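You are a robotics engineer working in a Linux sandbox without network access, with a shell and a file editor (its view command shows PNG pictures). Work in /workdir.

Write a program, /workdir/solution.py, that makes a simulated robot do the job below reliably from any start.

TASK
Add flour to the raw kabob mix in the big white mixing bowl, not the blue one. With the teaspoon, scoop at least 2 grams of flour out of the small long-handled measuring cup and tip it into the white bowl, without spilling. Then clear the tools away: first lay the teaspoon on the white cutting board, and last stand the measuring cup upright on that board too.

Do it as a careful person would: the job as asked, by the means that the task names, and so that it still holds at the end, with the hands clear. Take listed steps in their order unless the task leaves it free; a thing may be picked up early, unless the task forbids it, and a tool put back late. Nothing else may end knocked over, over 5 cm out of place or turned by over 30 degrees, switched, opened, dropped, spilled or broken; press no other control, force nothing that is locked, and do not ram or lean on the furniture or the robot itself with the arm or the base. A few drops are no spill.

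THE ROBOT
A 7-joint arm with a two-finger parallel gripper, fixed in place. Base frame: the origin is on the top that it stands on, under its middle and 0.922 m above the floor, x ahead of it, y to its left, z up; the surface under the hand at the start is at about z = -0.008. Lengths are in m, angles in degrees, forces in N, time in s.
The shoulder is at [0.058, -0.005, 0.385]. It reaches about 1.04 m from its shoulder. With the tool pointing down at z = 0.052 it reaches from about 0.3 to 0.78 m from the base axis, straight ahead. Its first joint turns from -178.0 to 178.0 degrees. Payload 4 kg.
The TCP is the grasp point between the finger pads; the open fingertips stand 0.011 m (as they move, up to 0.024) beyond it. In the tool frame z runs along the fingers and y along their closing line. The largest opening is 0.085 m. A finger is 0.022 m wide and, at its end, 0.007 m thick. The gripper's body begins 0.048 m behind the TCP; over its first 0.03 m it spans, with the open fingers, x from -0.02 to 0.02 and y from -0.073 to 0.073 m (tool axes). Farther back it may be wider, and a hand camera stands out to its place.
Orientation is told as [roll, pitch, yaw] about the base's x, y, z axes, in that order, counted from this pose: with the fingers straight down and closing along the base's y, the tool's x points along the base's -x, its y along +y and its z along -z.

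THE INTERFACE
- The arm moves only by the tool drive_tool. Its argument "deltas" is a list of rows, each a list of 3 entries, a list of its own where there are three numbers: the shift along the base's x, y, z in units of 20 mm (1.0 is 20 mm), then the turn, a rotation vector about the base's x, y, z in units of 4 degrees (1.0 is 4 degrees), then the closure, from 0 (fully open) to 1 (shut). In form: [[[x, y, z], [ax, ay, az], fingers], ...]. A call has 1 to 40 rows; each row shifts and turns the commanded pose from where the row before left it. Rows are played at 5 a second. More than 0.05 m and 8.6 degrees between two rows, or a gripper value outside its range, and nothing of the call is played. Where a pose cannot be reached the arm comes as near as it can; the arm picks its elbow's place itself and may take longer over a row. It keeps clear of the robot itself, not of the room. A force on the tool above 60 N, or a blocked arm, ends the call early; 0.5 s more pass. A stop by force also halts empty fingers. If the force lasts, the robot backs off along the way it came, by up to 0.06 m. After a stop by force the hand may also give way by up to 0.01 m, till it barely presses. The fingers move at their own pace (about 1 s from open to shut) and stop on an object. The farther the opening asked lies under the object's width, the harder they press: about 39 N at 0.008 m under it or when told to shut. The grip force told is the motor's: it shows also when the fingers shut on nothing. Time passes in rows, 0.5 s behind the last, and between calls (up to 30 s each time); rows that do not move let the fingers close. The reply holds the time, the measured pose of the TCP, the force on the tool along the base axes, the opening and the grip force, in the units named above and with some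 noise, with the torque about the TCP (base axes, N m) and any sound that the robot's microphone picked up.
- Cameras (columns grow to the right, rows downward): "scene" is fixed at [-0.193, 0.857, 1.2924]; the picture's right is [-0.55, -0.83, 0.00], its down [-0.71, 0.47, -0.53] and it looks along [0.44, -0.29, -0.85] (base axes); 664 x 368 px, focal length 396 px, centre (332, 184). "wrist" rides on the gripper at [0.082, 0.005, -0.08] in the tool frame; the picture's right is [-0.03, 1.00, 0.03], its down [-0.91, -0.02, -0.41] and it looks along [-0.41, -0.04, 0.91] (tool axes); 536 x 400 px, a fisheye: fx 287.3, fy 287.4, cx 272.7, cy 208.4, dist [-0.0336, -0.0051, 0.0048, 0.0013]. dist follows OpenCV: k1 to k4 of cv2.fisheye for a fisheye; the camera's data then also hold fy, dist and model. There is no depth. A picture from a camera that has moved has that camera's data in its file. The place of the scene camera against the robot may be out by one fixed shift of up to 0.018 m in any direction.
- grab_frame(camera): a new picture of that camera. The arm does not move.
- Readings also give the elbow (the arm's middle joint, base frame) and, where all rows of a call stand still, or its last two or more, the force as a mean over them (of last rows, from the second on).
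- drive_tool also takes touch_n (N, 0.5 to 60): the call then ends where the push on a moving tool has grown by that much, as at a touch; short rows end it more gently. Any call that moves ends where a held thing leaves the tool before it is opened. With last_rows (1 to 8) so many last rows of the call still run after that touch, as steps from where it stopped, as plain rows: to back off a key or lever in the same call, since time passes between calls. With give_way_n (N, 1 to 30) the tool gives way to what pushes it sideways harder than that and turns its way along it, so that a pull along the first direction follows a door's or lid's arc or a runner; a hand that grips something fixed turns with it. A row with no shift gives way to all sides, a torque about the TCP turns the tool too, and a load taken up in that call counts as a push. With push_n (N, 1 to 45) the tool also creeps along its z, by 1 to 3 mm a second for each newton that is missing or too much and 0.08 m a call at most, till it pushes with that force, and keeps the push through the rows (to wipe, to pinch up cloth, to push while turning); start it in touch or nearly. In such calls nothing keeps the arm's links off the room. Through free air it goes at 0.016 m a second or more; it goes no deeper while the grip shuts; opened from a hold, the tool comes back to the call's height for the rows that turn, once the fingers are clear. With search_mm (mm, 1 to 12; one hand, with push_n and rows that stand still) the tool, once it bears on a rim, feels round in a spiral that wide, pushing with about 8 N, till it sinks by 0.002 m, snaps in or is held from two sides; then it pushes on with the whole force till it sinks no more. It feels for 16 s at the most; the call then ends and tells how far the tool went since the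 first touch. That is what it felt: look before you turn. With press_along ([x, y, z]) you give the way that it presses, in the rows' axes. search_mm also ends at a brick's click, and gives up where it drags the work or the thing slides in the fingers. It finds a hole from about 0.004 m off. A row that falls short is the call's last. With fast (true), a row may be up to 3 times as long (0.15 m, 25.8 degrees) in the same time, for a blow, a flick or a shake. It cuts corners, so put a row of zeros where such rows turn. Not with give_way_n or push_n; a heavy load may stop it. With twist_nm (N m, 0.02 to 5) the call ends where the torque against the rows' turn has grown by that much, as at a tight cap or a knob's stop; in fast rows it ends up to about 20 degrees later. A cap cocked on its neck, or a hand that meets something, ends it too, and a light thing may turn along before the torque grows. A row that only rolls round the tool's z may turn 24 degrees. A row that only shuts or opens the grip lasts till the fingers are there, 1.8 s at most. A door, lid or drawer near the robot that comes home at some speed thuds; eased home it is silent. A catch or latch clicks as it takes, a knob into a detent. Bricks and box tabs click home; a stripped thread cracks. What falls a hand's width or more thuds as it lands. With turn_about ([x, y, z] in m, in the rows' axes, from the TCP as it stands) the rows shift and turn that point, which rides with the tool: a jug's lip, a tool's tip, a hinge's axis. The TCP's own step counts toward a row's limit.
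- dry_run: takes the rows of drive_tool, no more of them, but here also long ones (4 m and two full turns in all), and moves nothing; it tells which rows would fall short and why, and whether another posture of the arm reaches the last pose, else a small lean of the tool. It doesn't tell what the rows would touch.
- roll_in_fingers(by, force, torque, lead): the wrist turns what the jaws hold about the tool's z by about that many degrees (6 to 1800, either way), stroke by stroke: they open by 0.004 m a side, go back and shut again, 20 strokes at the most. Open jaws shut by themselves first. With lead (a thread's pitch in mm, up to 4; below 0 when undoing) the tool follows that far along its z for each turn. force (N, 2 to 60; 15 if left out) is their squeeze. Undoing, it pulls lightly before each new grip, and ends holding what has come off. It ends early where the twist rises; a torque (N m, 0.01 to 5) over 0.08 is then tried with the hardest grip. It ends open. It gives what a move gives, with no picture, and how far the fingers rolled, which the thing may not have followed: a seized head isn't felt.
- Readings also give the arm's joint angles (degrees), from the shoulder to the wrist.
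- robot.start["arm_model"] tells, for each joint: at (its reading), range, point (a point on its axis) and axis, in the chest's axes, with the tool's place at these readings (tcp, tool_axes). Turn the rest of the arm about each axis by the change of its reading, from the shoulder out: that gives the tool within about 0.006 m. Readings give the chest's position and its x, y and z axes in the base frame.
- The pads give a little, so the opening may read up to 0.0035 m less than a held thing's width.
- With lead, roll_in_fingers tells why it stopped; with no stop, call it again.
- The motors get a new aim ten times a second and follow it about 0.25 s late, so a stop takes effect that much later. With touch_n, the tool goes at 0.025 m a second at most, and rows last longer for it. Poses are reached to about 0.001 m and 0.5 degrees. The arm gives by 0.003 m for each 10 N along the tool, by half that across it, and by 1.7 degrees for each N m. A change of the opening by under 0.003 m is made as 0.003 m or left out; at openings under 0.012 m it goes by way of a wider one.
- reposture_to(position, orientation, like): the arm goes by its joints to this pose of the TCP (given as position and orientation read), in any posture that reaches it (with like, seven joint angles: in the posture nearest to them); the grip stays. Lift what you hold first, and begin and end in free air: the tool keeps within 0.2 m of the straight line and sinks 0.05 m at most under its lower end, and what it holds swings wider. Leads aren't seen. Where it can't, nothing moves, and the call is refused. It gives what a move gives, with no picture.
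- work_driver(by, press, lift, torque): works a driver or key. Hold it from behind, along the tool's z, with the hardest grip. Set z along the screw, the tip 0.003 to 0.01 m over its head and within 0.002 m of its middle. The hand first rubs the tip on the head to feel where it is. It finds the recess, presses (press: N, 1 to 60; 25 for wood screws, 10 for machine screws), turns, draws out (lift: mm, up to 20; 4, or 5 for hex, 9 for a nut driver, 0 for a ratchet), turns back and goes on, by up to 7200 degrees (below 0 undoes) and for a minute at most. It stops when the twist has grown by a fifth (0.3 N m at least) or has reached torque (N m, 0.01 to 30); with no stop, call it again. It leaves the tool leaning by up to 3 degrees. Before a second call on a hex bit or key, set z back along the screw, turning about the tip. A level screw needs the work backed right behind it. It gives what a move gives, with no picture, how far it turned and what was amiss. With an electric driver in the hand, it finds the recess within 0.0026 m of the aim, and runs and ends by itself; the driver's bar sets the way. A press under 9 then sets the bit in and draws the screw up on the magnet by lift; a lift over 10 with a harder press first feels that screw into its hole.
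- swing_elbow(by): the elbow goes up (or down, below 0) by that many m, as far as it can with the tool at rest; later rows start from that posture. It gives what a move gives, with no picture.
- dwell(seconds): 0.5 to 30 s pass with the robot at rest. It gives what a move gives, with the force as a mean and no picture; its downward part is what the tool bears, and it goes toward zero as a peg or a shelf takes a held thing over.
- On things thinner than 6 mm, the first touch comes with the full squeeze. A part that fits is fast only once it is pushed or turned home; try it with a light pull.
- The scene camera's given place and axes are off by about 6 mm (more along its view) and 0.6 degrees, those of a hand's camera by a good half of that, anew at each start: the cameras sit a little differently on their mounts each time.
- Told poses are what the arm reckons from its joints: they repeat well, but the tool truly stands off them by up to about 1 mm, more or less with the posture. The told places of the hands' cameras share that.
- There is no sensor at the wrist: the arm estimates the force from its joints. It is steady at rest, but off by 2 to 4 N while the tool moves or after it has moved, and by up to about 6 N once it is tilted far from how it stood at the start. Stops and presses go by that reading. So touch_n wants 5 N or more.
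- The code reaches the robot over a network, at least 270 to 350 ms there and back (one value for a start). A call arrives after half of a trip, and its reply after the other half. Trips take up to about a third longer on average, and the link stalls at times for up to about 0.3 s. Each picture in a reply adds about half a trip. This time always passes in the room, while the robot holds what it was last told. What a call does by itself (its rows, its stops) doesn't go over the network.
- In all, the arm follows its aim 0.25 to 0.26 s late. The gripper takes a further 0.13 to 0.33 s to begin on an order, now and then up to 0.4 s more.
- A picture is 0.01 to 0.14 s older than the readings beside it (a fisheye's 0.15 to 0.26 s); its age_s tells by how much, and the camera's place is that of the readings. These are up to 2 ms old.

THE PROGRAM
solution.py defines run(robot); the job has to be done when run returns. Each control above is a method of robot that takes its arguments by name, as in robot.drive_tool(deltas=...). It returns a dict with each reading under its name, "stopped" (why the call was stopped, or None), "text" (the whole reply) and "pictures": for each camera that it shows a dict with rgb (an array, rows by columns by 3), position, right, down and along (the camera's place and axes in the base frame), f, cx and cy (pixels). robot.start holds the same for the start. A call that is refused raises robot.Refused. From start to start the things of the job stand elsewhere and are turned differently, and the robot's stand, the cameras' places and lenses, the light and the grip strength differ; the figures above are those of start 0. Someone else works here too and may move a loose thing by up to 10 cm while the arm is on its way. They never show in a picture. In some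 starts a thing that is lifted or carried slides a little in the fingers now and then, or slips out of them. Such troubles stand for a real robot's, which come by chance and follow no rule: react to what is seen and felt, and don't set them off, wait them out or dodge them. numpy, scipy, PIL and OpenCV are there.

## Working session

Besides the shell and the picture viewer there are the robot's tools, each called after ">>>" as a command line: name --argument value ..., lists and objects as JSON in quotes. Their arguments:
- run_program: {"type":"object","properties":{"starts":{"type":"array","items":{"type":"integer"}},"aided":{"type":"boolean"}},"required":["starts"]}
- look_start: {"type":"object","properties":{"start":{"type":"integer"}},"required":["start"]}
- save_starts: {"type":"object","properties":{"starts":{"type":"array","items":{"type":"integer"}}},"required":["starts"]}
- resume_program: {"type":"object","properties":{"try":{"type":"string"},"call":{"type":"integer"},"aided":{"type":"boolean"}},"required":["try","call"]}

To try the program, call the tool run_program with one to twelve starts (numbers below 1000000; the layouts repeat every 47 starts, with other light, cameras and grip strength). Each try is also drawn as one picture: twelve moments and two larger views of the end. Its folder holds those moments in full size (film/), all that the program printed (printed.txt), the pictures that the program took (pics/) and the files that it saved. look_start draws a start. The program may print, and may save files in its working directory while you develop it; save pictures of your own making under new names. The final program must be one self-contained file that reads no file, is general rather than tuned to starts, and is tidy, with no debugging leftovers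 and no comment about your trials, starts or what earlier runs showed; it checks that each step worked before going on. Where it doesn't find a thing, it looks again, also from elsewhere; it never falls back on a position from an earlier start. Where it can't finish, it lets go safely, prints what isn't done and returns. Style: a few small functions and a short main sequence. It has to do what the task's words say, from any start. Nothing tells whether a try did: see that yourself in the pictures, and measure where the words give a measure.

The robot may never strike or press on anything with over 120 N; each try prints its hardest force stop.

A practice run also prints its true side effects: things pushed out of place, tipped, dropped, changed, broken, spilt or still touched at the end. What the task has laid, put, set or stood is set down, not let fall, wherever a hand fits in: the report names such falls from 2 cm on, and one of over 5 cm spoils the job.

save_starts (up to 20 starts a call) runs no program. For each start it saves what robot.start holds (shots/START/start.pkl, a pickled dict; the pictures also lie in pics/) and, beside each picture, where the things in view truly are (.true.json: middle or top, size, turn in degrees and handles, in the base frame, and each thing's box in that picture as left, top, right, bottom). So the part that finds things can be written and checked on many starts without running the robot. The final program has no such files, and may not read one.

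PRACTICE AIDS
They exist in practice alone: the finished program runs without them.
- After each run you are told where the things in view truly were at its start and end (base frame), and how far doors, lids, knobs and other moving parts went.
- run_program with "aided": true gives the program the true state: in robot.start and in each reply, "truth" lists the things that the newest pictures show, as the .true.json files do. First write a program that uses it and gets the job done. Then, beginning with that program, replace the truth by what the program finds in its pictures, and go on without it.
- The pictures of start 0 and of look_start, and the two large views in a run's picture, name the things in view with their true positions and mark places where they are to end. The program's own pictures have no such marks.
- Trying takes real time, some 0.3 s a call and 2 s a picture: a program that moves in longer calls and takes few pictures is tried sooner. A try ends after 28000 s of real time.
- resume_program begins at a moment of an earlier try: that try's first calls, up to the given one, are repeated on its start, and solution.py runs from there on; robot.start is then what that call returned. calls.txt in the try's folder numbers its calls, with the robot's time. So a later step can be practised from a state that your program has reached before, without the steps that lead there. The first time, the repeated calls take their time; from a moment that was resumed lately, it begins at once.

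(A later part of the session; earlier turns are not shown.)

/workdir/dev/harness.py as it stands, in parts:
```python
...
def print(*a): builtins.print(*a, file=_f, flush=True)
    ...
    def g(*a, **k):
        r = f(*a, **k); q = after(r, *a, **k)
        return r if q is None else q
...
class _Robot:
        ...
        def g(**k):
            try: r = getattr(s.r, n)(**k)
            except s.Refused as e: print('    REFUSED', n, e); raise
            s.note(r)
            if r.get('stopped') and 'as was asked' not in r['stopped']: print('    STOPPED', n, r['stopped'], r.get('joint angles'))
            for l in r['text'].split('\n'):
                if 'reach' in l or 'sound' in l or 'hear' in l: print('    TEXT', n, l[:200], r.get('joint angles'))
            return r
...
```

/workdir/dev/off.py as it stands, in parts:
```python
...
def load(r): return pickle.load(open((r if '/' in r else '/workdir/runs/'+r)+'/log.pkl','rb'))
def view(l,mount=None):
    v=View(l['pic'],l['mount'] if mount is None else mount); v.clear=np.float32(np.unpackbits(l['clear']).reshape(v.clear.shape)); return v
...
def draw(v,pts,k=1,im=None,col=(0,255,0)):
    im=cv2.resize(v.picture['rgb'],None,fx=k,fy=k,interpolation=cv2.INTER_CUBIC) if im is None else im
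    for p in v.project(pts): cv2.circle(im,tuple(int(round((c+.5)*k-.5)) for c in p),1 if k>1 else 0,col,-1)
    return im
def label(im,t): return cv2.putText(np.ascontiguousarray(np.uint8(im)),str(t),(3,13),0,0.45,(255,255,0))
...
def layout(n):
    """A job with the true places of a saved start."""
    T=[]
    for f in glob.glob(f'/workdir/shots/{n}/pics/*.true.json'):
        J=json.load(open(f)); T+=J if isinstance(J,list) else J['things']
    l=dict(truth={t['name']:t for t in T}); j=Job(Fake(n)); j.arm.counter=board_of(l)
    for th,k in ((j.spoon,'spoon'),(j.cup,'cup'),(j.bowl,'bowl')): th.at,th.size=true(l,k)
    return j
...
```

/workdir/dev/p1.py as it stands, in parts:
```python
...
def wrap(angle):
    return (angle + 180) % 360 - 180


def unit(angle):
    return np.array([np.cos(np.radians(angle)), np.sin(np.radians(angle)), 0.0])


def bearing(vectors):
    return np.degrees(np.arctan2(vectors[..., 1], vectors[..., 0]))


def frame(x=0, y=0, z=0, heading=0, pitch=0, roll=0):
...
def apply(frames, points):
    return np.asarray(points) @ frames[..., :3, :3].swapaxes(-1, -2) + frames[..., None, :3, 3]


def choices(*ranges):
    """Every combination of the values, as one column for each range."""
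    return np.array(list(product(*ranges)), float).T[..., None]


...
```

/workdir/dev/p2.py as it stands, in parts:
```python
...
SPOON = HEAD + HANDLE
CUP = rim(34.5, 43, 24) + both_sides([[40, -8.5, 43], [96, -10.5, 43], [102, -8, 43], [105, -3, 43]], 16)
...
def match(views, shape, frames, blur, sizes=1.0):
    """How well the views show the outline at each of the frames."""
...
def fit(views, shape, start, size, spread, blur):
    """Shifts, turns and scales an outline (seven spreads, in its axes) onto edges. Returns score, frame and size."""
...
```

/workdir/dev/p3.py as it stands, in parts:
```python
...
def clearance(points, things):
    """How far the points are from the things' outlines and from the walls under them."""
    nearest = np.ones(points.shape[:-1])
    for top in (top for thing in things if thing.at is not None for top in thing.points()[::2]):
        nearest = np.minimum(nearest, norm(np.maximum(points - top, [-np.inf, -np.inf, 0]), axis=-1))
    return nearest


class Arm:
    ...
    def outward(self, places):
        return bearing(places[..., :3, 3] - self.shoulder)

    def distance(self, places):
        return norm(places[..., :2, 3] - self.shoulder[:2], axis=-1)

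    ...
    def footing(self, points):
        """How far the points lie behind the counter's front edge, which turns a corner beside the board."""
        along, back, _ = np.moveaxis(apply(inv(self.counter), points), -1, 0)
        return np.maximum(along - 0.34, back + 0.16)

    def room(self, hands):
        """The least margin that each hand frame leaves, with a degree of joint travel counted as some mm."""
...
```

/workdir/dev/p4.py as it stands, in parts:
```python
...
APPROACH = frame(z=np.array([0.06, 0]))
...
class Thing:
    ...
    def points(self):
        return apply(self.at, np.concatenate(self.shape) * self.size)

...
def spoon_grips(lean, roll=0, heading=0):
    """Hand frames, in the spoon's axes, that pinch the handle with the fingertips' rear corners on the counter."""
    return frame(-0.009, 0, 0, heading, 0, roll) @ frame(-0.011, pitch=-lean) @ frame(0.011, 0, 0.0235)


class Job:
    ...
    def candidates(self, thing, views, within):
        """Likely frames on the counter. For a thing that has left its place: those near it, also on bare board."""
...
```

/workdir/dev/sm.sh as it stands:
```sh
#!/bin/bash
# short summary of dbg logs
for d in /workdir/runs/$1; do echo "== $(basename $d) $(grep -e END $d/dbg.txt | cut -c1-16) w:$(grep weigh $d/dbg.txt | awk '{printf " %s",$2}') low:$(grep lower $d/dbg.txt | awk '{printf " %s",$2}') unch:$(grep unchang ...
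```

>>> run_program --starts '[192,197,237,241,242,245,246,247,249,252]'

```text
start 192: the program ran to its end; ended at 469 s after 216 calls; force stops 0; side effects: none; picture: runs/032_start192/film.png
truly, at the start (base frame, m): teaspoon middle [0.592, 0.402, 0.0], turned 103.0 degrees; measuring cup of flour middle [0.544, 0.265, 0.015], turned -113.0 degrees; mixing bowl middle [0.752, 0.107, 0.05], turned -17.0 degrees; cutting board middle [0.397, 0.737, -0.002], turned -49.0 degrees
truly, at the end (base frame, m): teaspoon middle [0.237, 0.74, 0.011], turned 112.0 degrees; measuring cup of flour middle [0.348, 0.622, 0.026], turned -41.0 degrees; mixing bowl middle [0.752, 0.107, 0.05], turned -17.0 degrees; cutting board middle [0.397, 0.737, -0.002], turned -49.0 degrees; piece of green pepper middle [0.394, 0.681, 0.012], turned -51.0 degrees; short zucchini piece middle [0.356, 0.73, 0.016], turned -176.0 degrees; piece of green pepper middle [0.431, 0.64, 0.016], turned -110.0 degrees; piece of green pepper middle [0.404, 0.72, 0.017], turned -84.0 degrees; piece of green pepper middle [0.4, 0.756, 0.023], turned -95.0 degrees; piece of green pepper middle [0.427, 0.725, 0.012], turned -24.0 degrees; piece of green pepper middle [0.35, 0.775, 0.012], turned -55.0 degrees; piece of green pepper middle [0.449, 0.698, 0.013], turned -74.0 degrees; piece of green pepper middle [0.47, 0.657, 0.016], turned -112.0 degrees; piece of green pepper middle [0.418, 0.765, 0.018], turned -133.0 degrees; piece of green pepper middle [0.399, 0.787, 0.015], turned -121.0 degrees; tomato wedge middle [0.49, 0.642, 0.018], turned 111.0 degrees

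start 197: the program ran to its end; ended at 258 s after 96 calls; force stops 0; side effects: none; picture: runs/032_start197/film.png
truly, at the start (base frame, m): teaspoon middle [0.585, 0.561, 0.005], turned 121.0 degrees; measuring cup of flour middle [0.595, 0.394, 0.02], turned -118.0 degrees; mixing bowl middle [0.756, 0.18, 0.055], turned 150.0 degrees; cutting board middle [0.286, 0.789, 0.003], turned -42.0 degrees; bamboo skewer middle [0.39, 0.609, 0.011], turned 46.0 degrees; bamboo skewer middle [0.378, 0.616, 0.011], turned 48.0 degrees; bamboo skewer middle [0.387, 0.616, 0.011], turned 47.0 degrees; bamboo skewer middle [0.375, 0.623, 0.011], turned 49.0 degrees; bamboo skewer middle [0.371, 0.63, 0.011], turned 50.0 degrees
truly, at the end (base frame, m): teaspoon middle [0.138, 0.766, 0.016], turned 130.0 degrees; measuring cup of flour middle [0.253, 0.668, 0.031], turned -41.0 degrees; mixing bowl middle [0.756, 0.18, 0.055], turned 150.0 degrees; cutting board middle [0.286, 0.789, 0.003], turned -42.0 degrees; piece of green pepper middle [0.29, 0.734, 0.018], turned -45.0 degrees; short zucchini piece middle [0.247, 0.778, 0.021], turned -170.0 degrees; piece of green pepper middle [0.332, 0.698, 0.02], turned -104.0 degrees; piece of green pepper middle [0.296, 0.774, 0.022], turned -78.0 degrees; piece of green pepper middle [0.286, 0.807, 0.028], turned -90.0 degrees; piece of green pepper middle [0.317, 0.781, 0.018], turned -18.0 degrees; piece of green pepper middle [0.342, 0.757, 0.017], turned -67.0 degrees; piece of green pepper middle [0.368, 0.719, 0.021], turned -107.0 degrees; piece of green pepper middle [0.236, 0.822, 0.017], turned -49.0 degrees; piece of green pepper middle [0.304, 0.819, 0.024], turned -127.0 degrees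; bamboo skewer middle [0.371, 0.63, 0.011], turned 50.0 degrees; bamboo skewer middle [0.375, 0.623, 0.011], turned 49.0 degrees

start 237: the program ran to its end; ended at 214 s after 81 calls; force stops 0; side effects: none; picture: runs/032_start237/film.png
truly, at the start (base frame, m): teaspoon middle [0.59, 0.416, -0.001], turned 37.0 degrees; measuring cup of flour middle [0.645, 0.229, 0.015], turned 41.0 degrees; mixing bowl middle [0.862, 0.058, 0.051], turned 74.0 degrees; cutting board middle [0.352, 0.677, -0.002], turned -50.0 degrees; pillar candle middle [0.7, -0.298, 0.379], turned -45.0 degrees; potted orchid middle [0.812, -0.212, 0.514], turned -20.0 degrees; pastry brush middle [0.408, -0.167, -0.002], turned 93.0 degrees; bowl of cilantro chutney middle [0.408, -0.371, 0.022], turned -50.0 degrees
truly, at the end (base frame, m): teaspoon middle [0.185, 0.683, 0.011], turned 116.0 degrees; measuring cup of flour middle [0.297, 0.553, 0.027], turned -52.0 degrees; mixing bowl middle [0.862, 0.058, 0.051], turned 74.0 degrees; cutting board middle [0.352, 0.677, -0.002], turned -50.0 degrees; piece of green pepper middle [0.348, 0.62, 0.013], turned -53.0 degrees; short zucchini piece middle [0.31, 0.672, 0.016], turned -178.0 degrees; piece of green pepper middle [0.386, 0.577, 0.015], turned -112.0 degrees; piece of green pepper middle [0.359, 0.66, 0.017], turned -86.0 degrees; piece of green pepper middle [0.355, 0.697, 0.023], turned -99.0 degrees; piece of green pepper middle [0.382, 0.664, 0.013], turned -26.0 degrees; piece of green pepper middle [0.403, 0.636, 0.012], turned -75.0 degrees; piece of green pepper middle [0.305, 0.718, 0.012], turned -57.0 degrees; piece of green pepper middle [0.425, 0.593, 0.016], turned -115.0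 degrees; piece of green pepper middle [0.374, 0.705, 0.017], turned -133.0 degrees; piece of green pepper middle [0.355, 0.728, 0.014], turned -123.0 degrees; bamboo skewer middle [0.416, 0.501, 0.006], turned 41.0 degrees

start 241: the program ran to its end; ended at 467 s after 177 calls; force stops 0; side effects: none; picture: runs/032_start241/film.png
truly, at the start (base frame, m): teaspoon middle [0.415, 0.506, 0.001], turned 51.0 degrees; measuring cup of flour middle [0.505, 0.438, 0.016], turned 7.0 degrees; mixing bowl middle [0.695, 0.215, 0.051], turned 46.0 degrees; cutting board middle [0.214, 0.784, 0.0], turned -38.0 degrees; bamboo skewer middle [0.327, 0.612, 0.008], turned 50.0 degrees; bamboo skewer middle [0.323, 0.619, 0.008], turned 51.0 degrees; bamboo skewer middle [0.314, 0.619, 0.008], turned 52.0 degrees; bamboo skewer middle [0.311, 0.625, 0.008], turned 53.0 degrees; bamboo skewer middle [0.307, 0.632, 0.008], turned 53.0 degrees; tomato wedge middle [0.32, 0.71, 0.019], turned 122.0 degrees; piece of green pepper middle [0.264, 0.697, 0.017], turned -100.0 degrees; piece of red onion middle [0.407, 0.724, 0.014], turned 62.0 degrees; piece of green pepper middle [0.299, 0.721, 0.017], turned -103.0 degrees; raw kabob mix middle [0.694, 0.215, 0.02]
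truly, at the end (base frame, m): teaspoon middle [0.057, 0.758, 0.013], turned 120.0 degrees; measuring cup of flour middle [0.184, 0.663, 0.028], turned -29.0 degrees; mixing bowl middle [0.695, 0.215, 0.051], turned 46.0 degrees; cutting board middle [0.214, 0.784, 0.0], turned -38.0 degrees; piece of green pepper middle [0.221, 0.729, 0.014], turned -41.0 degrees; short zucchini piece middle [0.176, 0.77, 0.018], turned -166.0 degrees; piece of green pepper middle [0.264, 0.697, 0.017], turned -100.0 degrees; piece of green pepper middle [0.224, 0.77, 0.019], turned -73.0 degrees; piece of green pepper middle [0.214, 0.803, 0.024], turned -85.0 degrees; piece of green pepper middle [0.245, 0.779, 0.014], turned -14.0 degrees; piece of green pepper middle [0.271, 0.756, 0.014], turned -63.0 degrees; piece of green pepper middle [0.162, 0.813, 0.014], turned -45.0 degrees; piece of green pepper middle [0.299, 0.721, 0.017], turned -103.0 degrees; piece of green pepper middle [0.23, 0.815, 0.019], turned -122.0 degrees; piece of green pepper middle [0.208, 0.833, 0.017], turned -111.0 degrees; bamboo skewer middle [0.307, 0.632, 0.008], turned 53.0 degrees

start 242: the program ran to its end; ended at 353 s after 126 calls; force stops 0; side effects: none; picture: runs/032_start242/film.png
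truly, at the start (base frame, m): teaspoon middle [0.413, 0.511, 0.004], turned -130.0 degrees; measuring cup of flour middle [0.492, 0.417, 0.019], turned -112.0 degrees; mixing bowl middle [0.76, 0.351, 0.055], turned -137.0 degrees; cutting board middle [0.184, 0.772, 0.003], turned -39.0 degrees; raw kabob mix middle [0.76, 0.351, 0.023]; potted orchid middle [0.799, 0.01, 0.516], turned -51.0 degrees
truly, at the end (base frame, m): teaspoon middle [0.039, 0.747, 0.016], turned 130.0 degrees; measuring cup of flour middle [0.173, 0.647, 0.031], turned -40.0 degrees; mixing bowl middle [0.76, 0.351, 0.055], turned -137.0 degrees; cutting board middle [0.184, 0.772, 0.003], turned -39.0 degrees; piece of green pepper middle [0.19, 0.718, 0.017], turned -42.0 degrees; piece of green pepper middle [0.233, 0.685, 0.02], turned -101.0 degrees; short zucchini piece middle [0.146, 0.759, 0.022], turned -167.0 degrees; piece of green pepper middle [0.196, 0.755, 0.024], turned -70.0 degrees; piece of green pepper middle [0.184, 0.79, 0.031], turned -84.0 degrees; piece of green pepper middle [0.239, 0.742, 0.017], turned -66.0 degrees; piece of green pepper middle [0.214, 0.766, 0.018], turned -15.0 degrees; piece of green pepper middle [0.267, 0.707, 0.021], turned -103.0 degrees; piece of green pepper middle [0.197, 0.801, 0.025], turned -125.0 degrees; piece of green pepper middle [0.13, 0.802, 0.017], turned -47.0 degrees; bamboo skewer middle [0.275, 0.619, 0.011], turned 52.0 degrees; tomato wedge middle [0.288, 0.695, 0.022], turned 121.0 degrees

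start 245: the program ran to its end; ended at 222 s after 112 calls; force stops 0; side effects: none; picture: runs/032_start245/film.png
truly, at the start (base frame, m): teaspoon middle [0.6, 0.499, 0.005], turned -27.0 degrees; measuring cup of flour middle [0.574, 0.343, 0.02], turned -20.0 degrees; mixing bowl middle [0.724, 0.145, 0.056], turned 34.0 degrees; cutting board middle [0.341, 0.76, 0.004], turned -47.0 degrees; raw kabob mix middle [0.723, 0.144, 0.024]; pastry brush middle [0.456, -0.066, 0.004], turned 82.0 degrees; bamboo skewer middle [0.434, 0.568, 0.012], turned 41.0 degrees; bamboo skewer middle [0.432, 0.576, 0.012], turned 42.0 degrees; bamboo skewer middle [0.423, 0.577, 0.012], turned 43.0 degrees; bamboo skewer middle [0.42, 0.584, 0.012], turned 44.0 degrees; bamboo skewer middle [0.417, 0.591, 0.012], turned 45.0 degrees
truly, at the end (base frame, m): teaspoon middle [0.697, 0.523, 0.005], turned -29.0 degrees; measuring cup of flour middle [0.286, 0.659, 0.032], turned -36.0 degrees; mixing bowl middle [0.724, 0.145, 0.056], turned 34.0 degrees; cutting board middle [0.341, 0.76, 0.004], turned -47.0 degrees; short zucchini piece middle [0.301, 0.753, 0.023], turned -175.0 degrees; piece of green pepper middle [0.342, 0.704, 0.019], turned -49.0 degrees; piece of green pepper middle [0.349, 0.743, 0.023], turned -83.0 degrees; piece of green pepper middle [0.381, 0.664, 0.021], turned -108.0 degrees; piece of green pepper middle [0.343, 0.779, 0.03], turned -93.0 degrees; piece of green pepper middle [0.292, 0.798, 0.018], turned -55.0 degrees; piece of green pepper middle [0.372, 0.749, 0.018], turned -22.0 degrees; piece of green pepper middle [0.395, 0.722, 0.019], turned -72.0 degrees; piece of green pepper middle [0.359, 0.788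, 0.025], turned -132.0 degrees; piece of green pepper middle [0.418, 0.681, 0.022], turned -111.0 degrees; piece of green pepper middle [0.341, 0.81, 0.021], turned -119.0 degrees; tomato wedge middle [0.438, 0.666, 0.024], turned 113.0 degrees

start 246: the program ran to its end; ended at 238 s after 93 calls; force stops 0; side effects: none; picture: runs/032_start246/film.png
truly, at the start (base frame, m): teaspoon middle [0.457, 0.534, 0.004], turned 42.0 degrees; measuring cup of flour middle [0.535, 0.461, 0.019], turned 100.0 degrees; mixing bowl middle [0.729, 0.244, 0.054], turned -100.0 degrees; cutting board middle [0.254, 0.83, 0.003], turned -39.0 degrees
truly, at the end (base frame, m): teaspoon middle [0.1, 0.814, 0.016], turned 131.0 degrees; measuring cup of flour middle [0.245, 0.693, 0.031], turned 139.0 degrees; mixing bowl middle [0.729, 0.244, 0.054], turned -100.0 degrees; cutting board middle [0.254, 0.83, 0.003], turned -39.0 degrees; piece of green pepper middle [0.305, 0.743, 0.019], turned -101.0 degrees; bamboo skewer middle [0.348, 0.677, 0.011], turned 53.0 degrees; bamboo skewer middle [0.352, 0.67, 0.011], turned 52.0 degrees; bamboo skewer middle [0.356, 0.663, 0.011], turned 51.0 degrees; bamboo skewer middle [0.365, 0.663, 0.011], turned 50.0 degrees; bamboo skewer middle [0.368, 0.657, 0.011], turned 49.0 degrees; piece of green pepper middle [0.261, 0.776, 0.017], turned -41.0 degrees; piece of green pepper middle [0.339, 0.765, 0.02], turned -104.0 degrees; tomato wedge middle [0.361, 0.753, 0.022], turned 121.0 degrees; piece of green pepper middle [0.311, 0.8, 0.017], turned -64.0 degrees; piece of green pepper middle [0.266, 0.814, 0.022], turned -72.0 degrees; short zucchini piece middle [0.216, 0.817, 0.021], turned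 -167.0 degrees

start 247: the program ran to its end; ended at 310 s after 120 calls; force stops 0; side effects: none; picture: runs/032_start247/film.png
truly, at the start (base frame, m): teaspoon middle [0.512, 0.597, 0.004], turned 62.0 degrees; measuring cup of flour middle [0.494, 0.376, 0.019], turned -126.0 degrees; mixing bowl middle [0.729, 0.256, 0.054], turned 137.0 degrees; cutting board middle [0.252, 0.787, 0.003], turned -40.0 degrees; bamboo skewer middle [0.361, 0.611, 0.01], turned 48.0 degrees; bamboo skewer middle [0.348, 0.617, 0.01], turned 50.0 degrees; bamboo skewer middle [0.357, 0.617, 0.01], turned 49.0 degrees; bamboo skewer middle [0.345, 0.624, 0.01], turned 51.0 degrees; bamboo skewer middle [0.341, 0.631, 0.01], turned 51.0 degrees; piece of green pepper middle [0.3, 0.698, 0.019], turned -102.0 degrees; tomato wedge middle [0.356, 0.707, 0.022], turned 120.0 degrees; piece of green pepper middle [0.335, 0.719, 0.021], turned -105.0 degrees; piece of green pepper middle [0.257, 0.732, 0.017], turned -43.0 degrees
truly, at the end (base frame, m): teaspoon middle [0.095, 0.764, 0.016], turned 142.0 degrees; measuring cup of flour middle [0.222, 0.67, 0.031], turned -41.0 degrees; mixing bowl middle [0.729, 0.256, 0.054], turned 137.0 degrees; cutting board middle [0.252, 0.787, 0.003], turned -40.0 degrees; piece of green pepper middle [0.257, 0.732, 0.017], turned -43.0 degrees; short zucchini piece middle [0.213, 0.774, 0.021], turned -168.0 degrees; piece of green pepper middle [0.3, 0.698, 0.019], turned -102.0 degrees; piece of green pepper middle [0.261, 0.771, 0.022], turned -76.0 degrees; piece of green pepper middle [0.251, 0.805, 0.028], turned -87.0 degrees; piece of green pepper middle [0.283, 0.78, 0.017], turned -16.0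 degrees; piece of green pepper middle [0.307, 0.756, 0.017], turned -65.0 degrees; piece of green pepper middle [0.2, 0.817, 0.016], turned -48.0 degrees; piece of green pepper middle [0.335, 0.719, 0.021], turned -105.0 degrees; piece of green pepper middle [0.268, 0.817, 0.023], turned -125.0 degrees; piece of green pepper middle [0.246, 0.836, 0.02], turned -113.0 degrees; bamboo skewer middle [0.341, 0.631, 0.01], turned 51.0 degrees

start 249: the program ran to its end; ended at 225 s after 84 calls; force stops 0; side effects: none; picture: runs/032_start249/film.png
truly, at the start (base frame, m): teaspoon middle [0.444, 0.236, 0.002], turned -176.0 degrees; measuring cup of flour middle [0.67, 0.313, 0.017], turned 12.0 degrees; mixing bowl middle [0.673, 0.001, 0.053], turned 119.0 degrees; cutting board middle [0.375, 0.684, 0.001], turned -51.0 degrees; bamboo skewer middle [0.448, 0.488, 0.009], turned 37.0 degrees; bamboo skewer middle [0.437, 0.497, 0.009], turned 39.0 degrees; bamboo skewer middle [0.446, 0.495, 0.009], turned 38.0 degrees; bamboo skewer middle [0.435, 0.504, 0.009], turned 40.0 degrees; bamboo skewer middle [0.433, 0.512, 0.009], turned 40.0 degrees; piece of green pepper middle [0.405, 0.586, 0.019], turned -113.0 degrees; tomato wedge middle [0.463, 0.585, 0.021], turned 109.0 degrees; piece of green pepper middle [0.444, 0.601, 0.019], turned -116.0 degrees; piece of green pepper middle [0.369, 0.628, 0.015], turned -54.0 degrees; piece of green pepper middle [0.424, 0.643, 0.015], turned -76.0 degrees; piece of red onion middle [0.552, 0.579, 0.015], turned 49.0 degrees; tomato wedge middle [0.513, 0.616, 0.021], turned -84.0 degrees
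truly, at the end (base frame, m): teaspoon middle [0.213, 0.69, 0.014], turned 129.0 degrees; measuring cup of flour middle [0.344, 0.554, 0.029], turned 122.0 degrees; mixing bowl middle [0.673, 0.001, 0.053], turned 119.0 degrees; cutting board middle [0.375, 0.684, 0.001], turned -51.0 degrees; piece of green pepper middle [0.405, 0.586, 0.019], turned -113.0 degrees; bamboo skewer middle [0.433, 0.512, 0.009], turned 40.0 degrees; bamboo skewer middle [0.435, 0.504, 0.009], turned 40.0 degrees; bamboo skewer middle [0.437, 0.497, 0.009], turned 39.0 degrees; bamboo skewer middle [0.446, 0.495, 0.009], turned 38.0 degrees; piece of green pepper middle [0.369, 0.628, 0.015], turned -54.0 degrees; bamboo skewer middle [0.448, 0.488, 0.009], turned 37.0 degrees; piece of green pepper middle [0.444, 0.601, 0.018], turned -116.0 degrees; tomato wedge middle [0.463, 0.585, 0.021], turned 109.0 degrees; piece of green pepper middle [0.424, 0.643, 0.015], turned -76.0 degrees; piece of green pepper middle [0.38, 0.667, 0.02], turned -87.0 degrees; short zucchini piece middle [0.334, 0.679, 0.02], turned -179.0 degrees

start 252: the program ran to its end; ended at 353 s after 127 calls; force stops 0; side effects: none; picture: runs/032_start252/film.png
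truly, at the start (base frame, m): teaspoon middle [0.402, 0.277, 0.002], turned 141.0 degrees; measuring cup of flour middle [0.575, 0.375, 0.017], turned 117.0 degrees; mixing bowl middle [0.562, 0.048, 0.052], turned 132.0 degrees; cutting board middle [0.312, 0.715, 0.001], turned -48.0 degrees; bamboo skewer middle [0.393, 0.525, 0.008], turned 40.0 degrees; bamboo skewer middle [0.382, 0.534, 0.008], turned 42.0 degrees; bamboo skewer middle [0.391, 0.532, 0.008], turned 41.0 degrees; bamboo skewer middle [0.379, 0.541, 0.008], turned 43.0 degrees; bamboo skewer middle [0.377, 0.548, 0.008], turned 43.0 degrees; piece of green pepper middle [0.346, 0.62, 0.018], turned -110.0 degrees; tomato wedge middle [0.404, 0.623, 0.02], turned 112.0 degrees; piece of green pepper middle [0.385, 0.637, 0.018], turned -113.0 degrees; piece of green pepper middle [0.309, 0.659, 0.015], turned -51.0 degrees; piece of red onion middle [0.492, 0.622, 0.014], turned 52.0 degrees; piece of green pepper middle [0.363, 0.677, 0.015], turned -73.0 degrees; tomato wedge middle [0.452, 0.656, 0.02], turned -81.0 degrees
truly, at the end (base frame, m): teaspoon middle [0.16, 0.711, 0.014], turned 120.0 degrees; measuring cup of flour middle [0.276, 0.591, 0.029], turned -40.0 degrees; mixing bowl middle [0.562, 0.048, 0.052], turned 132.0 degrees; cutting board middle [0.312, 0.715, 0.001], turned -48.0 degrees; piece of green pepper middle [0.309, 0.659, 0.015], turned -51.0 degrees; short zucchini piece middle [0.271, 0.707, 0.019], turned -176.0 degrees; piece of green pepper middle [0.346, 0.62, 0.018], turned -110.0 degrees; piece of green pepper middle [0.319, 0.699, 0.02], turned -84.0 degrees; piece of green pepper middle [0.315, 0.735, 0.025], turned -95.0 degrees; piece of green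 pepper middle [0.342, 0.704, 0.015], turned -24.0 degrees; piece of green pepper middle [0.363, 0.677, 0.015], turned -73.0 degrees; piece of green pepper middle [0.385, 0.637, 0.018], turned -113.0 degrees; piece of green pepper middle [0.266, 0.752, 0.015], turned -55.0 degrees; piece of green pepper middle [0.333, 0.743, 0.02], turned -132.0 degrees; bamboo skewer middle [0.377, 0.548, 0.008], turned 43.0 degrees; tomato wedge middle [0.404, 0.623, 0.02], turned 112.0 degrees
```

```bash
cd /workdir; dev/sm.sh '032*'; sed -n '/^#8/,/^#14/p' runs/032_start245/dbg.txt | uniq -c | cut -c1-150
```

```text
== 032_start192 END 468.4 0.0 w: low: 0.5 8.2 7.1 6.8 7.2 7.2 7.0 6.8 6.5 0.4 0.6 0.4 0.1 0.0 unch: 0.99 0.93 z: -0.0072 {}
 1    #9 take_spoon/straddle_spoon/insist     STOPPED drive_tool stopped in row 4: the held thing left the tool; the commanded pose is now the me
 1    #13 take_spoon/reach_for/insist Trouble: the fingers came down on something
 1    #14 take_spoon/reach_for/insist Trouble: the fingers came down on something
 1    #15 take_spoon/reach_for/insist Trouble: the fingers came down on something
 1    #16 take_spoon/reach_for/insist Trouble: the fingers came down on something
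 1    #17 take_spoon/reach_for/insist Trouble: the fingers came down on something
 1    #18 take_spoon/reach_for/insist Trouble: the fingers came down on something
 1    #19 take_spoon/reach_for/insist Trouble: the fingers came down on something
 1    #20 take_spoon/reach_for/insist Trouble: the fingers came down on something
 1    #24 add_flour/scoop/insist     check measuring cup False [0.08] (array([ 0.436, -0.179]), 1.008) 0
 1    #24 add_flour/scoop/insist Trouble: the measuring cup is not where it was
 1    #25 attempt/withdraw/put_down Not done: adding the flour
== 032_start197 END 257.9 3.5453 w: 2.6 0.95 low: 0.9 4.7 0.0 unch: 1.0 0.96 z: -0.0018 {}
== 032_start237 END 213.7 3.6602 w: 3.66 low: -0.4 1.5 0.9 unch: 0.98 0.97 z: -0.0079 {}
== 032_start241 END 467.2 6.0787 w: 1.59 1.76 2.73 low: 0.3 0.2 1.8 -1.2 0.4 -1.2 0.2 0.6 19.8 unch: 1.0 0.96 z: -0.0053 {}
 1    #9 take_spoon/straddle_spoon/insist Trouble: the fingers are empty
 1    #9 take_spoon/straddle_spoon/insist     STOPPED drive_tool stopped in row 1: the held thing left the tool; the commanded pose is now the me
 1    #20 add_flour/turn_spoon/put_down     check teaspoon False [0.07] (array([ 0.54, -0.27]), 0.998) 0
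== 032_start242 END 352.6 5.5631 w: 2.58 2.98 low: 1.7 0.1 1.4 1.9 6.0 unch: 0.99 0.92 z: -0.0034 {}
 1    #5 survey/scan/look_at     spot teaspoon False [0.19 0.19 0.15] None 0
== 032_start245 END 221.5 0.0 w: low: 0.8 unch: 0.95 z: -0.0021 {}
 1    #8 take_spoon/reach_for/insist     check teaspoon False [0.04] (array([0.381, 0.025]), 1.002) 0
 1    #8 take_spoon/reach_for/insist Trouble: the teaspoon is not where it was
 9    #11 get_ready/seek/look_at Trouble: the hand has no room
 1    #11 get_ready/seek/look_at Not done: adding the flour
10    #11 get_ready/seek/look_at Trouble: the hand has no room
 1    #11 get_ready/seek/look_at Not done: laying the teaspoon on the board
== 032_start246 END 238.2 4.9059 w: 2.9 2.0 low: 0.6 2.4 2.5 unch: 1.0 0.99 z: -0.0037 {}
== 032_start247 END 309.7 4.6992 w: 3.48 1.22 low: 0.5 -0.8 0.8 0.9 0.4 unch: 0.99 0.95 z: -0.0029 {}
 1    #9 take_spoon/straddle_spoon/insist     STOPPED drive_tool stopped in row 8: the held thing left the tool; the commanded pose is now the me
== 032_start249 END 224.6 3.6970 w: 3.7 low: 0.7 1.8 28.3 unch: 0.99 0.95 z: -0.0051 {}
== 032_start252 END 353.0 4.9592 w: 2.66 2.3 low: 0.4 -0.2 0.2 -1.1 0.2 1.8 2.9 unch: 0.99 0.87 z: -0.0057 {}
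      1 #8 take_spoon/reach_for/insist 74.0 [ 58  76   4  40  32  64 -98] 0.0853
      1     check teaspoon False [0.04] (array([0.381, 0.025]), 1.002) 0
      1 Trouble: the teaspoon is not where it was
      1 #9 get_ready/seek/look_at 88.7 [ 30  59  -2  48 -23  71  53] 0.0853
      1 #10 get_ready/seek/look_at 95.4 [ 42  37   0 116   1 -10  -1] 0.0853
      1 #11 get_ready/seek/look_at 101.0 [ 55  60   0  46  24  71 -53] 0.0853
      1     spot teaspoon True [0.22 0.13 0.12] (array([0.426, 0.113]), 1.008) 0
      9 Trouble: the hand has no room
      1 Not done: adding the flour
     10 Trouble: the hand has no room
      1 Not done: laying the teaspoon on the board
      1     best plan_cup room 9 [[-0.0, 44.0, 77.0], [-0.0, 72.0, -1.0]]
      1 #12 move_cup/reach_for/insist 188.2 [35 59 -2 72  3 49 76] 0.0853
      1     check measuring cup True [0.55] (array([ 0.451, -0.112]), 0.996) 0
      1 #13 stand_cup/move_cup/insist 192.5 [36 65 -2 71  2 44 76] 0.0853
      1     check measuring cup True [0.52] (array([ 0.452, -0.115]), 0.996) 0
      1     best plan_cup room 17 [[0.0, 71.0, 25.0], [0.0, 71.0, 25.0]]
      1 #14 stand_cup/move_cup/put_down 205.4 [74 75  3 32 -3 74 26] 0.068
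```

View /workdir/runs/032_start245/film.png

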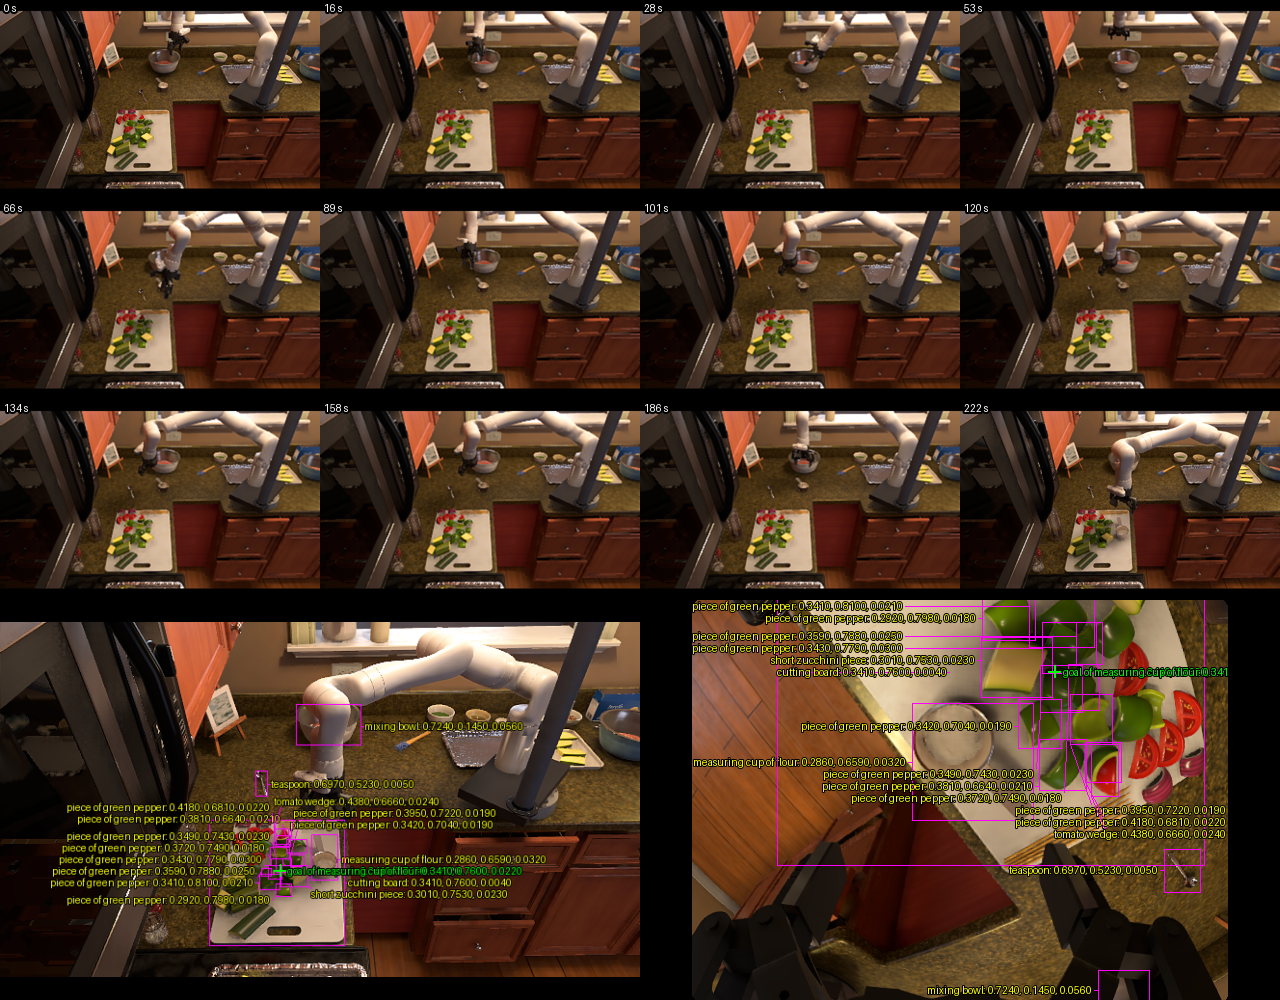

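```bash
cd /workdir/dev; cat > sh2.py <<'EOF'
from off import *
L=load(sys.argv[1]); ids=eval(sys.argv[2]); nc=int(sys.argv[3]) if len(sys.argv)>3 else 3
ims=[]
for i in ids:
    l=L[i]; v=view(l); im=None
    for n,S in (('teaspoon',SPOON),('measuring cup',CUP)):
        at,s=l['est'][n]
        if at is not None: im=draw(v,apply(at,np.concatenate(S)*s),im=im)
    ims.append(label(l['pic']['rgb'].copy() if im is None else im,'%d %s'%(i,l['tag'])))
while len(ims)%nc: ims.append(ims[0]*0)
cv2.imwrite('/workdir/dev/m.png',np.vstack([np.hstack(ims[i:i+nc]) for i in range(0,len(ims),nc)])[...,::-1])
EOF
python3 sh2.py 032_start192 '[13,20,22,23,24,25]'; sed -n '/^#8/,/^#14/p;/^#20/,/^#25/p' ../runs/032_start192/dbg.txt | cut -c1-130; grep -n "" ../runs/032_start192/calls.txt | sed -n '48,58p' | cut -c1-220
```

```text
#8 take_spoon/reach_for/insist 72.2 [ 18  66  -5  68 -37  48 108] 0.0853
    check teaspoon True [0.3] (array([ 0.381, -0.083]), 1.01) -5
    lower 0.5
#9 take_spoon/straddle_spoon/insist 81.2 [ 18  73  -6  65 -39  45 111] 0.0241
    check teaspoon True [0.33] (array([ 0.381, -0.083]), 1.005) -1
    best scoop room 26 [[-33.0, 53.0, -69.0], [31.0, 82.0, -134.0]]
    STOPPED drive_tool stopped in row 4: the held thing left the tool; the commanded pose is now the measured one [19.5, 57.2, -2.
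Trouble: stopped in row 4: the held thing left the tool; the commanded pose is now the measured one
#10 get_ready/seek/look_at 98.3 [ 22  51  -1  66 -25  62  61] 0.0853
#11 get_ready/seek/look_at 104.8 [ 35  33  -1 129   2 -19  -1] 0.0853
#12 get_ready/seek/look_at 110.4 [ 50  50   1  69  26  61 -60] 0.0853
    spot teaspoon True [0.32 0.13 0.11] (array([ 0.422, -0.103]), 1.002) -1
    best take_spoon room 1 [[-42.0, 52.0, 114.0], [-45.0, 49.0, 118.0]]
#13 take_spoon/reach_for/insist 125.7 [ 15  66  -2  67 -39  52 113] 0.0853
    check teaspoon True [0.3] (array([ 0.424, -0.104]), 1.0) -3
    lower 8.2
Trouble: the fingers came down on something
    best take_spoon room 0 [[-42.0, 52.0, 115.0], [-45.0, 49.0, 118.0]]
#14 take_spoon/reach_for/insist 147.8 [ 15  66  -2  68 -39  51 113] 0.0853
#20 take_spoon/reach_for/insist 276.0 [ 14  66  -4  68 -38  50 112] 0.0853
    check teaspoon True [0.3] (array([ 0.424, -0.105]), 0.99) -3
    lower 6.5
Trouble: the fingers came down on something
    best take_spoon room 0 [[-42.0, 52.0, 115.0], [-45.0, 48.0, 118.0]]
#21 take_spoon/reach_for/insist 297.6 [ 15  66  -2  68 -39  52 113] 0.0853
    check teaspoon True [0.3] (array([ 0.422, -0.104]), 1.0) -1
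    lower 0.4
#22 take_spoon/straddle_spoon/insist 306.4 [ 15  72  -4  65 -39  48 115] 0.0235
    check teaspoon True [0.3] (array([ 0.422, -0.103]), 0.989) 2
    best scoop room 26 [[-34.0, 52.0, -68.0], [31.0, 81.0, -134.0]]
#23 attempt/add_flour/scoop 325.7 [ 21  54   0  78 -33  53 -69] 0.0068
    hold [0.41] [5.6 0.8 1.9] [-0.4 -1.3 -0.1] None None
#24 add_flour/scoop/insist 325.7 [ 21  54   0  78 -33  53 -69] 0.0068
    check measuring cup False [0.08] (array([ 0.436, -0.179]), 1.008) 0
Trouble: the measuring cup is not where it was
    lower 0.6
#25 attempt/withdraw/put_down 348.3 [ -5  78 -52  66  24  47  76] 0.0853
48:48 110.4 s reposture_to
49:49 110.7 s grab_frame
50:50 123.9 s reposture_to
51:51 125.7 s drive_tool
52:52 126.0 s grab_frame
53:53 128.7 s drive_tool
54:54 130.4 s drive_tool
55:55 133.2 s drive_tool
56:56 135.1 s drive_tool
57:57 136.9 s drive_tool
58:58 138.7 s drive_tool
```

View /workdir/dev/m.png

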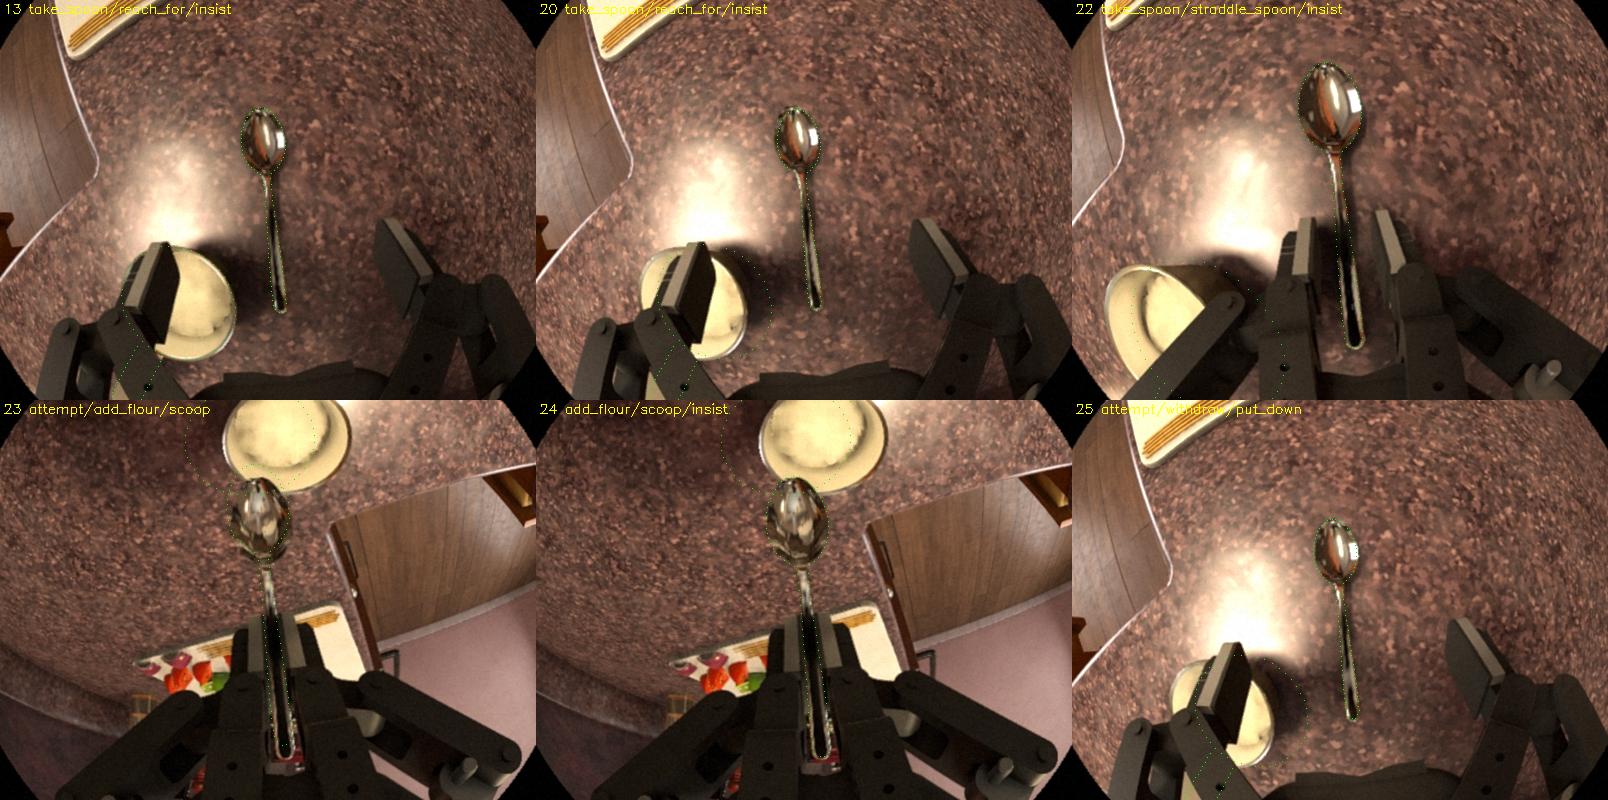

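```bash
cd /workdir/dev; cat > mc.py <<'EOF'
from off import *
L=load('032_start192'); l=L[13]; at=L[14]['est']['teaspoon'][0]; g=inv(l['est']['teaspoon'][0])@frame(z=-.06)@l['hand']
H=frame(z=.0082)@at@g; print('lean',np.degrees(np.arcsin(g[2,0])).round(),'roll',np.degrees(g[2,1]).round())
c,s=l['est']['measuring cup']; P=apply(inv(H)@c,np.concatenate(CUP)*s)*1000
print(P[(abs(P[:,0])<26)&(abs(P[:,1])<65)].round())
rng=np.random.default_rng(1); from collections import Counter; C=Counter(); bad=[]
lean, roll, heading = choices(range(4, 41, 4), (0, -4, 4, -10, 10), (0, 180)); grips=spoon_grips(lean,roll,heading)
for n in range(36):
    j=layout(n); s0=j.spoon.at
    for k in range(40):
        j.spoon.at=frame(*rng.uniform(.04,.1)*unit(rng.uniform(0,360)))@s0@frame(heading=rng.normal()*10)
        P=j.spoon.points(); dc=norm((P-j.cup.at[:3,3])[:,:2],axis=1).min(); db=norm((P-j.bowl.at[:3,3])[:,:2],axis=1).min()
        if dc<.04 or db<.12 or j.arm.footing(P).min()<0 or apply(inv(j.arm.counter),P)[:,0].min()<.215: continue
        r=j.arm.room(APPROACH@j.spoon.at@grips).min(1).max(); d=j.arm.distance(j.spoon.at)
        C['ok' if r>0 else 'far' if d>.76 else 'bowl' if db<.17 else 'other']+=1
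        if r<=0: bad.append((n,j.spoon.at))
print(C); pickle.dump(bad,open('bad.pkl','wb')); print(Counter(b[0] for b in bad))
EOF
OMP_NUM_THREADS=1 python3 mc.py
```

```text
lean 32.0 roll 0.0
[[  9.  41.   6.]
 [ 11.  45.   4.]
 [ 12.  49.   4.]
 [ 13.  53.   3.]
 [ 13.  58.   3.]
 [ 13.  62.   3.]
 [-25.  26.  27.]
 [-21.  25.  25.]
 [-17.  25.  22.]
 [-13.  25.  20.]
 [-10.  25.  17.]
 [ -6.  27.  15.]
 [ -2.  28.  13.]
 [  1.  31.  11.]
 [  4.  34.   9.]
 [  6.  37.   7.]]
Counter({'ok': 921, 'far': 9, 'other': 9})
Counter({9: 8, 11: 3, 20: 3, 13: 1, 19: 1, 22: 1, 26: 1})
```

```bash
cd /workdir/dev; cat > mc2.py <<'EOF'
from off import *
lean, roll, heading = choices(range(4, 41, 4), (0, -4, 4, -10, 10), (0, 180)); grips=spoon_grips(lean,roll,heading)
l2,r2,h2=choices(range(4, 41, 4), (0, -4, 4, -10, 10), (0, 180,15,-15,165,195)); g2=spoon_grips(l2,r2,h2)
for n,at in pickle.load(open('bad.pkl','rb')):
    j=layout(n); j.spoon.at=at; P=j.spoon.points()
    print(n,'d %.2f'%j.arm.distance(at),'rel %d'%wrap(bearing(at[:,0])-j.arm.outward(at)),(inv(j.arm.counter)@at)[:2,3],'cup',clearance(P,[j.cup]).min().round(3),'room',j.arm.room(APPROACH@at@grips).min(1).max().round(3),j.arm.room(APPROACH@at@g2).min(1).max().round(3))
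EOF
OMP_NUM_THREADS=1 python3 mc2.py
```

```text
9 d 0.84 rel 71 [0.387 0.106] cup 0.103 room -0.029 0.015
9 d 0.84 rel 68 [0.324 0.1  ] cup 0.127 room -0.017 0.017
9 d 0.86 rel 87 [0.362 0.126] cup 0.148 room -0.075 -0.054
9 d 0.79 rel 87 [0.441 0.053] cup 0.061 room -0.007 0.01
9 d 0.84 rel 79 [0.431 0.097] cup 0.096 room -0.041 -0.004
9 d 0.84 rel 68 [0.412 0.104] cup 0.092 room -0.02 0.017
9 d 0.84 rel 79 [0.346 0.102] cup 0.125 room -0.043 -0.007
9 d 0.85 rel 72 [0.401 0.113] cup 0.108 room -0.04 0.006
11 d 0.69 rel -8 [ 0.436 -0.081] cup 0.001 room -0.008 -0.007
11 d 0.72 rel 0 [ 0.407 -0.044] cup 0.001 room -0.014 -0.013
11 d 0.72 rel -4 [ 0.392 -0.046] cup 0.003 room -0.007 -0.001
13 d 0.41 rel 13 [ 0.423 -0.279] cup 0.007 room -0.002 0.001
19 d 0.68 rel -137 [ 0.41  -0.033] cup 0.001 room -0.002 0.002
20 d 0.63 rel 18 [ 0.399 -0.101] cup 0.001 room -0.007 -0.0
20 d 0.65 rel 25 [ 0.398 -0.081] cup 0.001 room -0.001 0.007
20 d 0.63 rel 19 [ 0.404 -0.101] cup 0.001 room -0.01 -0.003
22 d 0.64 rel 163 [ 0.385 -0.044] cup 0.001 room -0.004 -0.001
26 d 0.81 rel 74 [0.37  0.101] cup 0.179 room -0.0 0.019
```

```bash
cd /workdir; grep -h "spot teaspoon" runs/0{18,21,22,23,30,31,32}*/dbg.txt | sed 's/.*spot teaspoon //; s/\] .*/]/' | sort -t'[' -k2 | head -22 | tr '\n' ';'; echo; grep -h "spot teaspoon" runs/0{18,21,22,23,30,31,32}*/dbg.txt | wc -l; grep -h "spot teaspoon" runs/032_start242/dbg.txt;  grep -h "spot meas" runs/0{18,21,22,23,30,31,32}*/dbg.txt | sed 's/.*cup //; s/\] .*/]/' | sort -t'[' -k2 | head -5 | tr '\n' ';'; echo; grep -h "spot white" runs/0{18,21,22,23,30,31,32}*/dbg.txt | sed 's/.*bowl //; s/\] .*/]/' | sort -t'[' -k2 | head -5 | tr '\n' ';'; cd dev; python3 - <<'EOF'
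from off import *
L=load('032_start242'); j=layout(7); j.arm.counter=L[8]['counter']; j.spoon.at=None
V=[view(l,L[8]['mount']) for l in L[:6]]
spread = np.array([0.002, 0.002, 0, 2, 0, 0, 0.012]); ims=[v.picture['rgb'].copy() for v in V]
print()
for k,at in enumerate(j.candidates(j.spoon,V,9)):
    s,a,z=fit(V,SPOON,at,1.0,spread,.75); print(round(s,3),a[:2,3],bearing(a[:,0]).round(),z.round(3),[match([v],SPOON,a[None],.75,z)[0].round(2) for v in V])
cv2.imwrite('m.png',np.vstack([np.hstack(ims[:3]),np.hstack(ims[3:])])[...,::-1])
EOF
```

```text
False [0.13 0.13 0.05];False [0.16 0.15 0.1 ];False [0.16 0.16 0.09];False [0.19 0.19 0.15];False [0.2  0.16 0.16];True [0.2  0.18 0.18];True [0.22 0.12 0.11];True [0.22 0.13 0.12];True [0.22 0.21 0.2 ];True [0.23 0.12 0.11];True [0.23 0.16 0.15];True [0.23 0.18 0.15];True [0.24 0.17 0.16];True [0.24 0.18 0.17];True [0.24 0.2  0.19];True [0.25 0.14 0.11];True [0.25 0.15 0.13];True [0.25 0.16 0.14];True [0.25 0.21 0.17];True [0.26 0.14 0.13];True [0.26 0.15 0.14];True [0.26 0.16 0.13];
126
    spot teaspoon False [0.19 0.19 0.15] None 0
    spot teaspoon True [0.24 0.17 0.16] (array([ 0.344, -0.051]), 1.007) 0
False [0.1  0.09 0.05];False [0.11 0.1  0.01];False [0.12 0.11 0.1 ];False [0.12 0.11 0.11];False [0.13 0.11 0.11];
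False [0.04 0.02 0.01];False [0.07 0.05 0.03];False [0.07 0.06 0.01];True [0.21 0.18 0.16];True [0.22 0.07 0.06];
0.191 [0.71  0.275] 139.0 0.997 [np.float64(0.0), np.float64(0.0), np.float64(0.29), np.float64(0.14), np.float64(0.0), np.float64(-0.02)]
0.185 [0.413 0.51 ] -129.0 1.006 [np.float64(0.28), np.float64(0.25), np.float64(0.04), np.float64(0.17), np.float64(0.17), np.float64(-0.04)]
0.134 [0.401 0.058] -106.0 1.001 [np.float64(0.0), np.float64(-0.09), np.float64(0.14), np.float64(0.0), np.float64(0.14), np.float64(0.14)]
0.154 [0.722 0.261] 143.0 0.994 [np.float64(0.0), np.float64(0.0), np.float64(0.19), np.float64(0.06), np.float64(0.0), np.float64(-0.02)]
```

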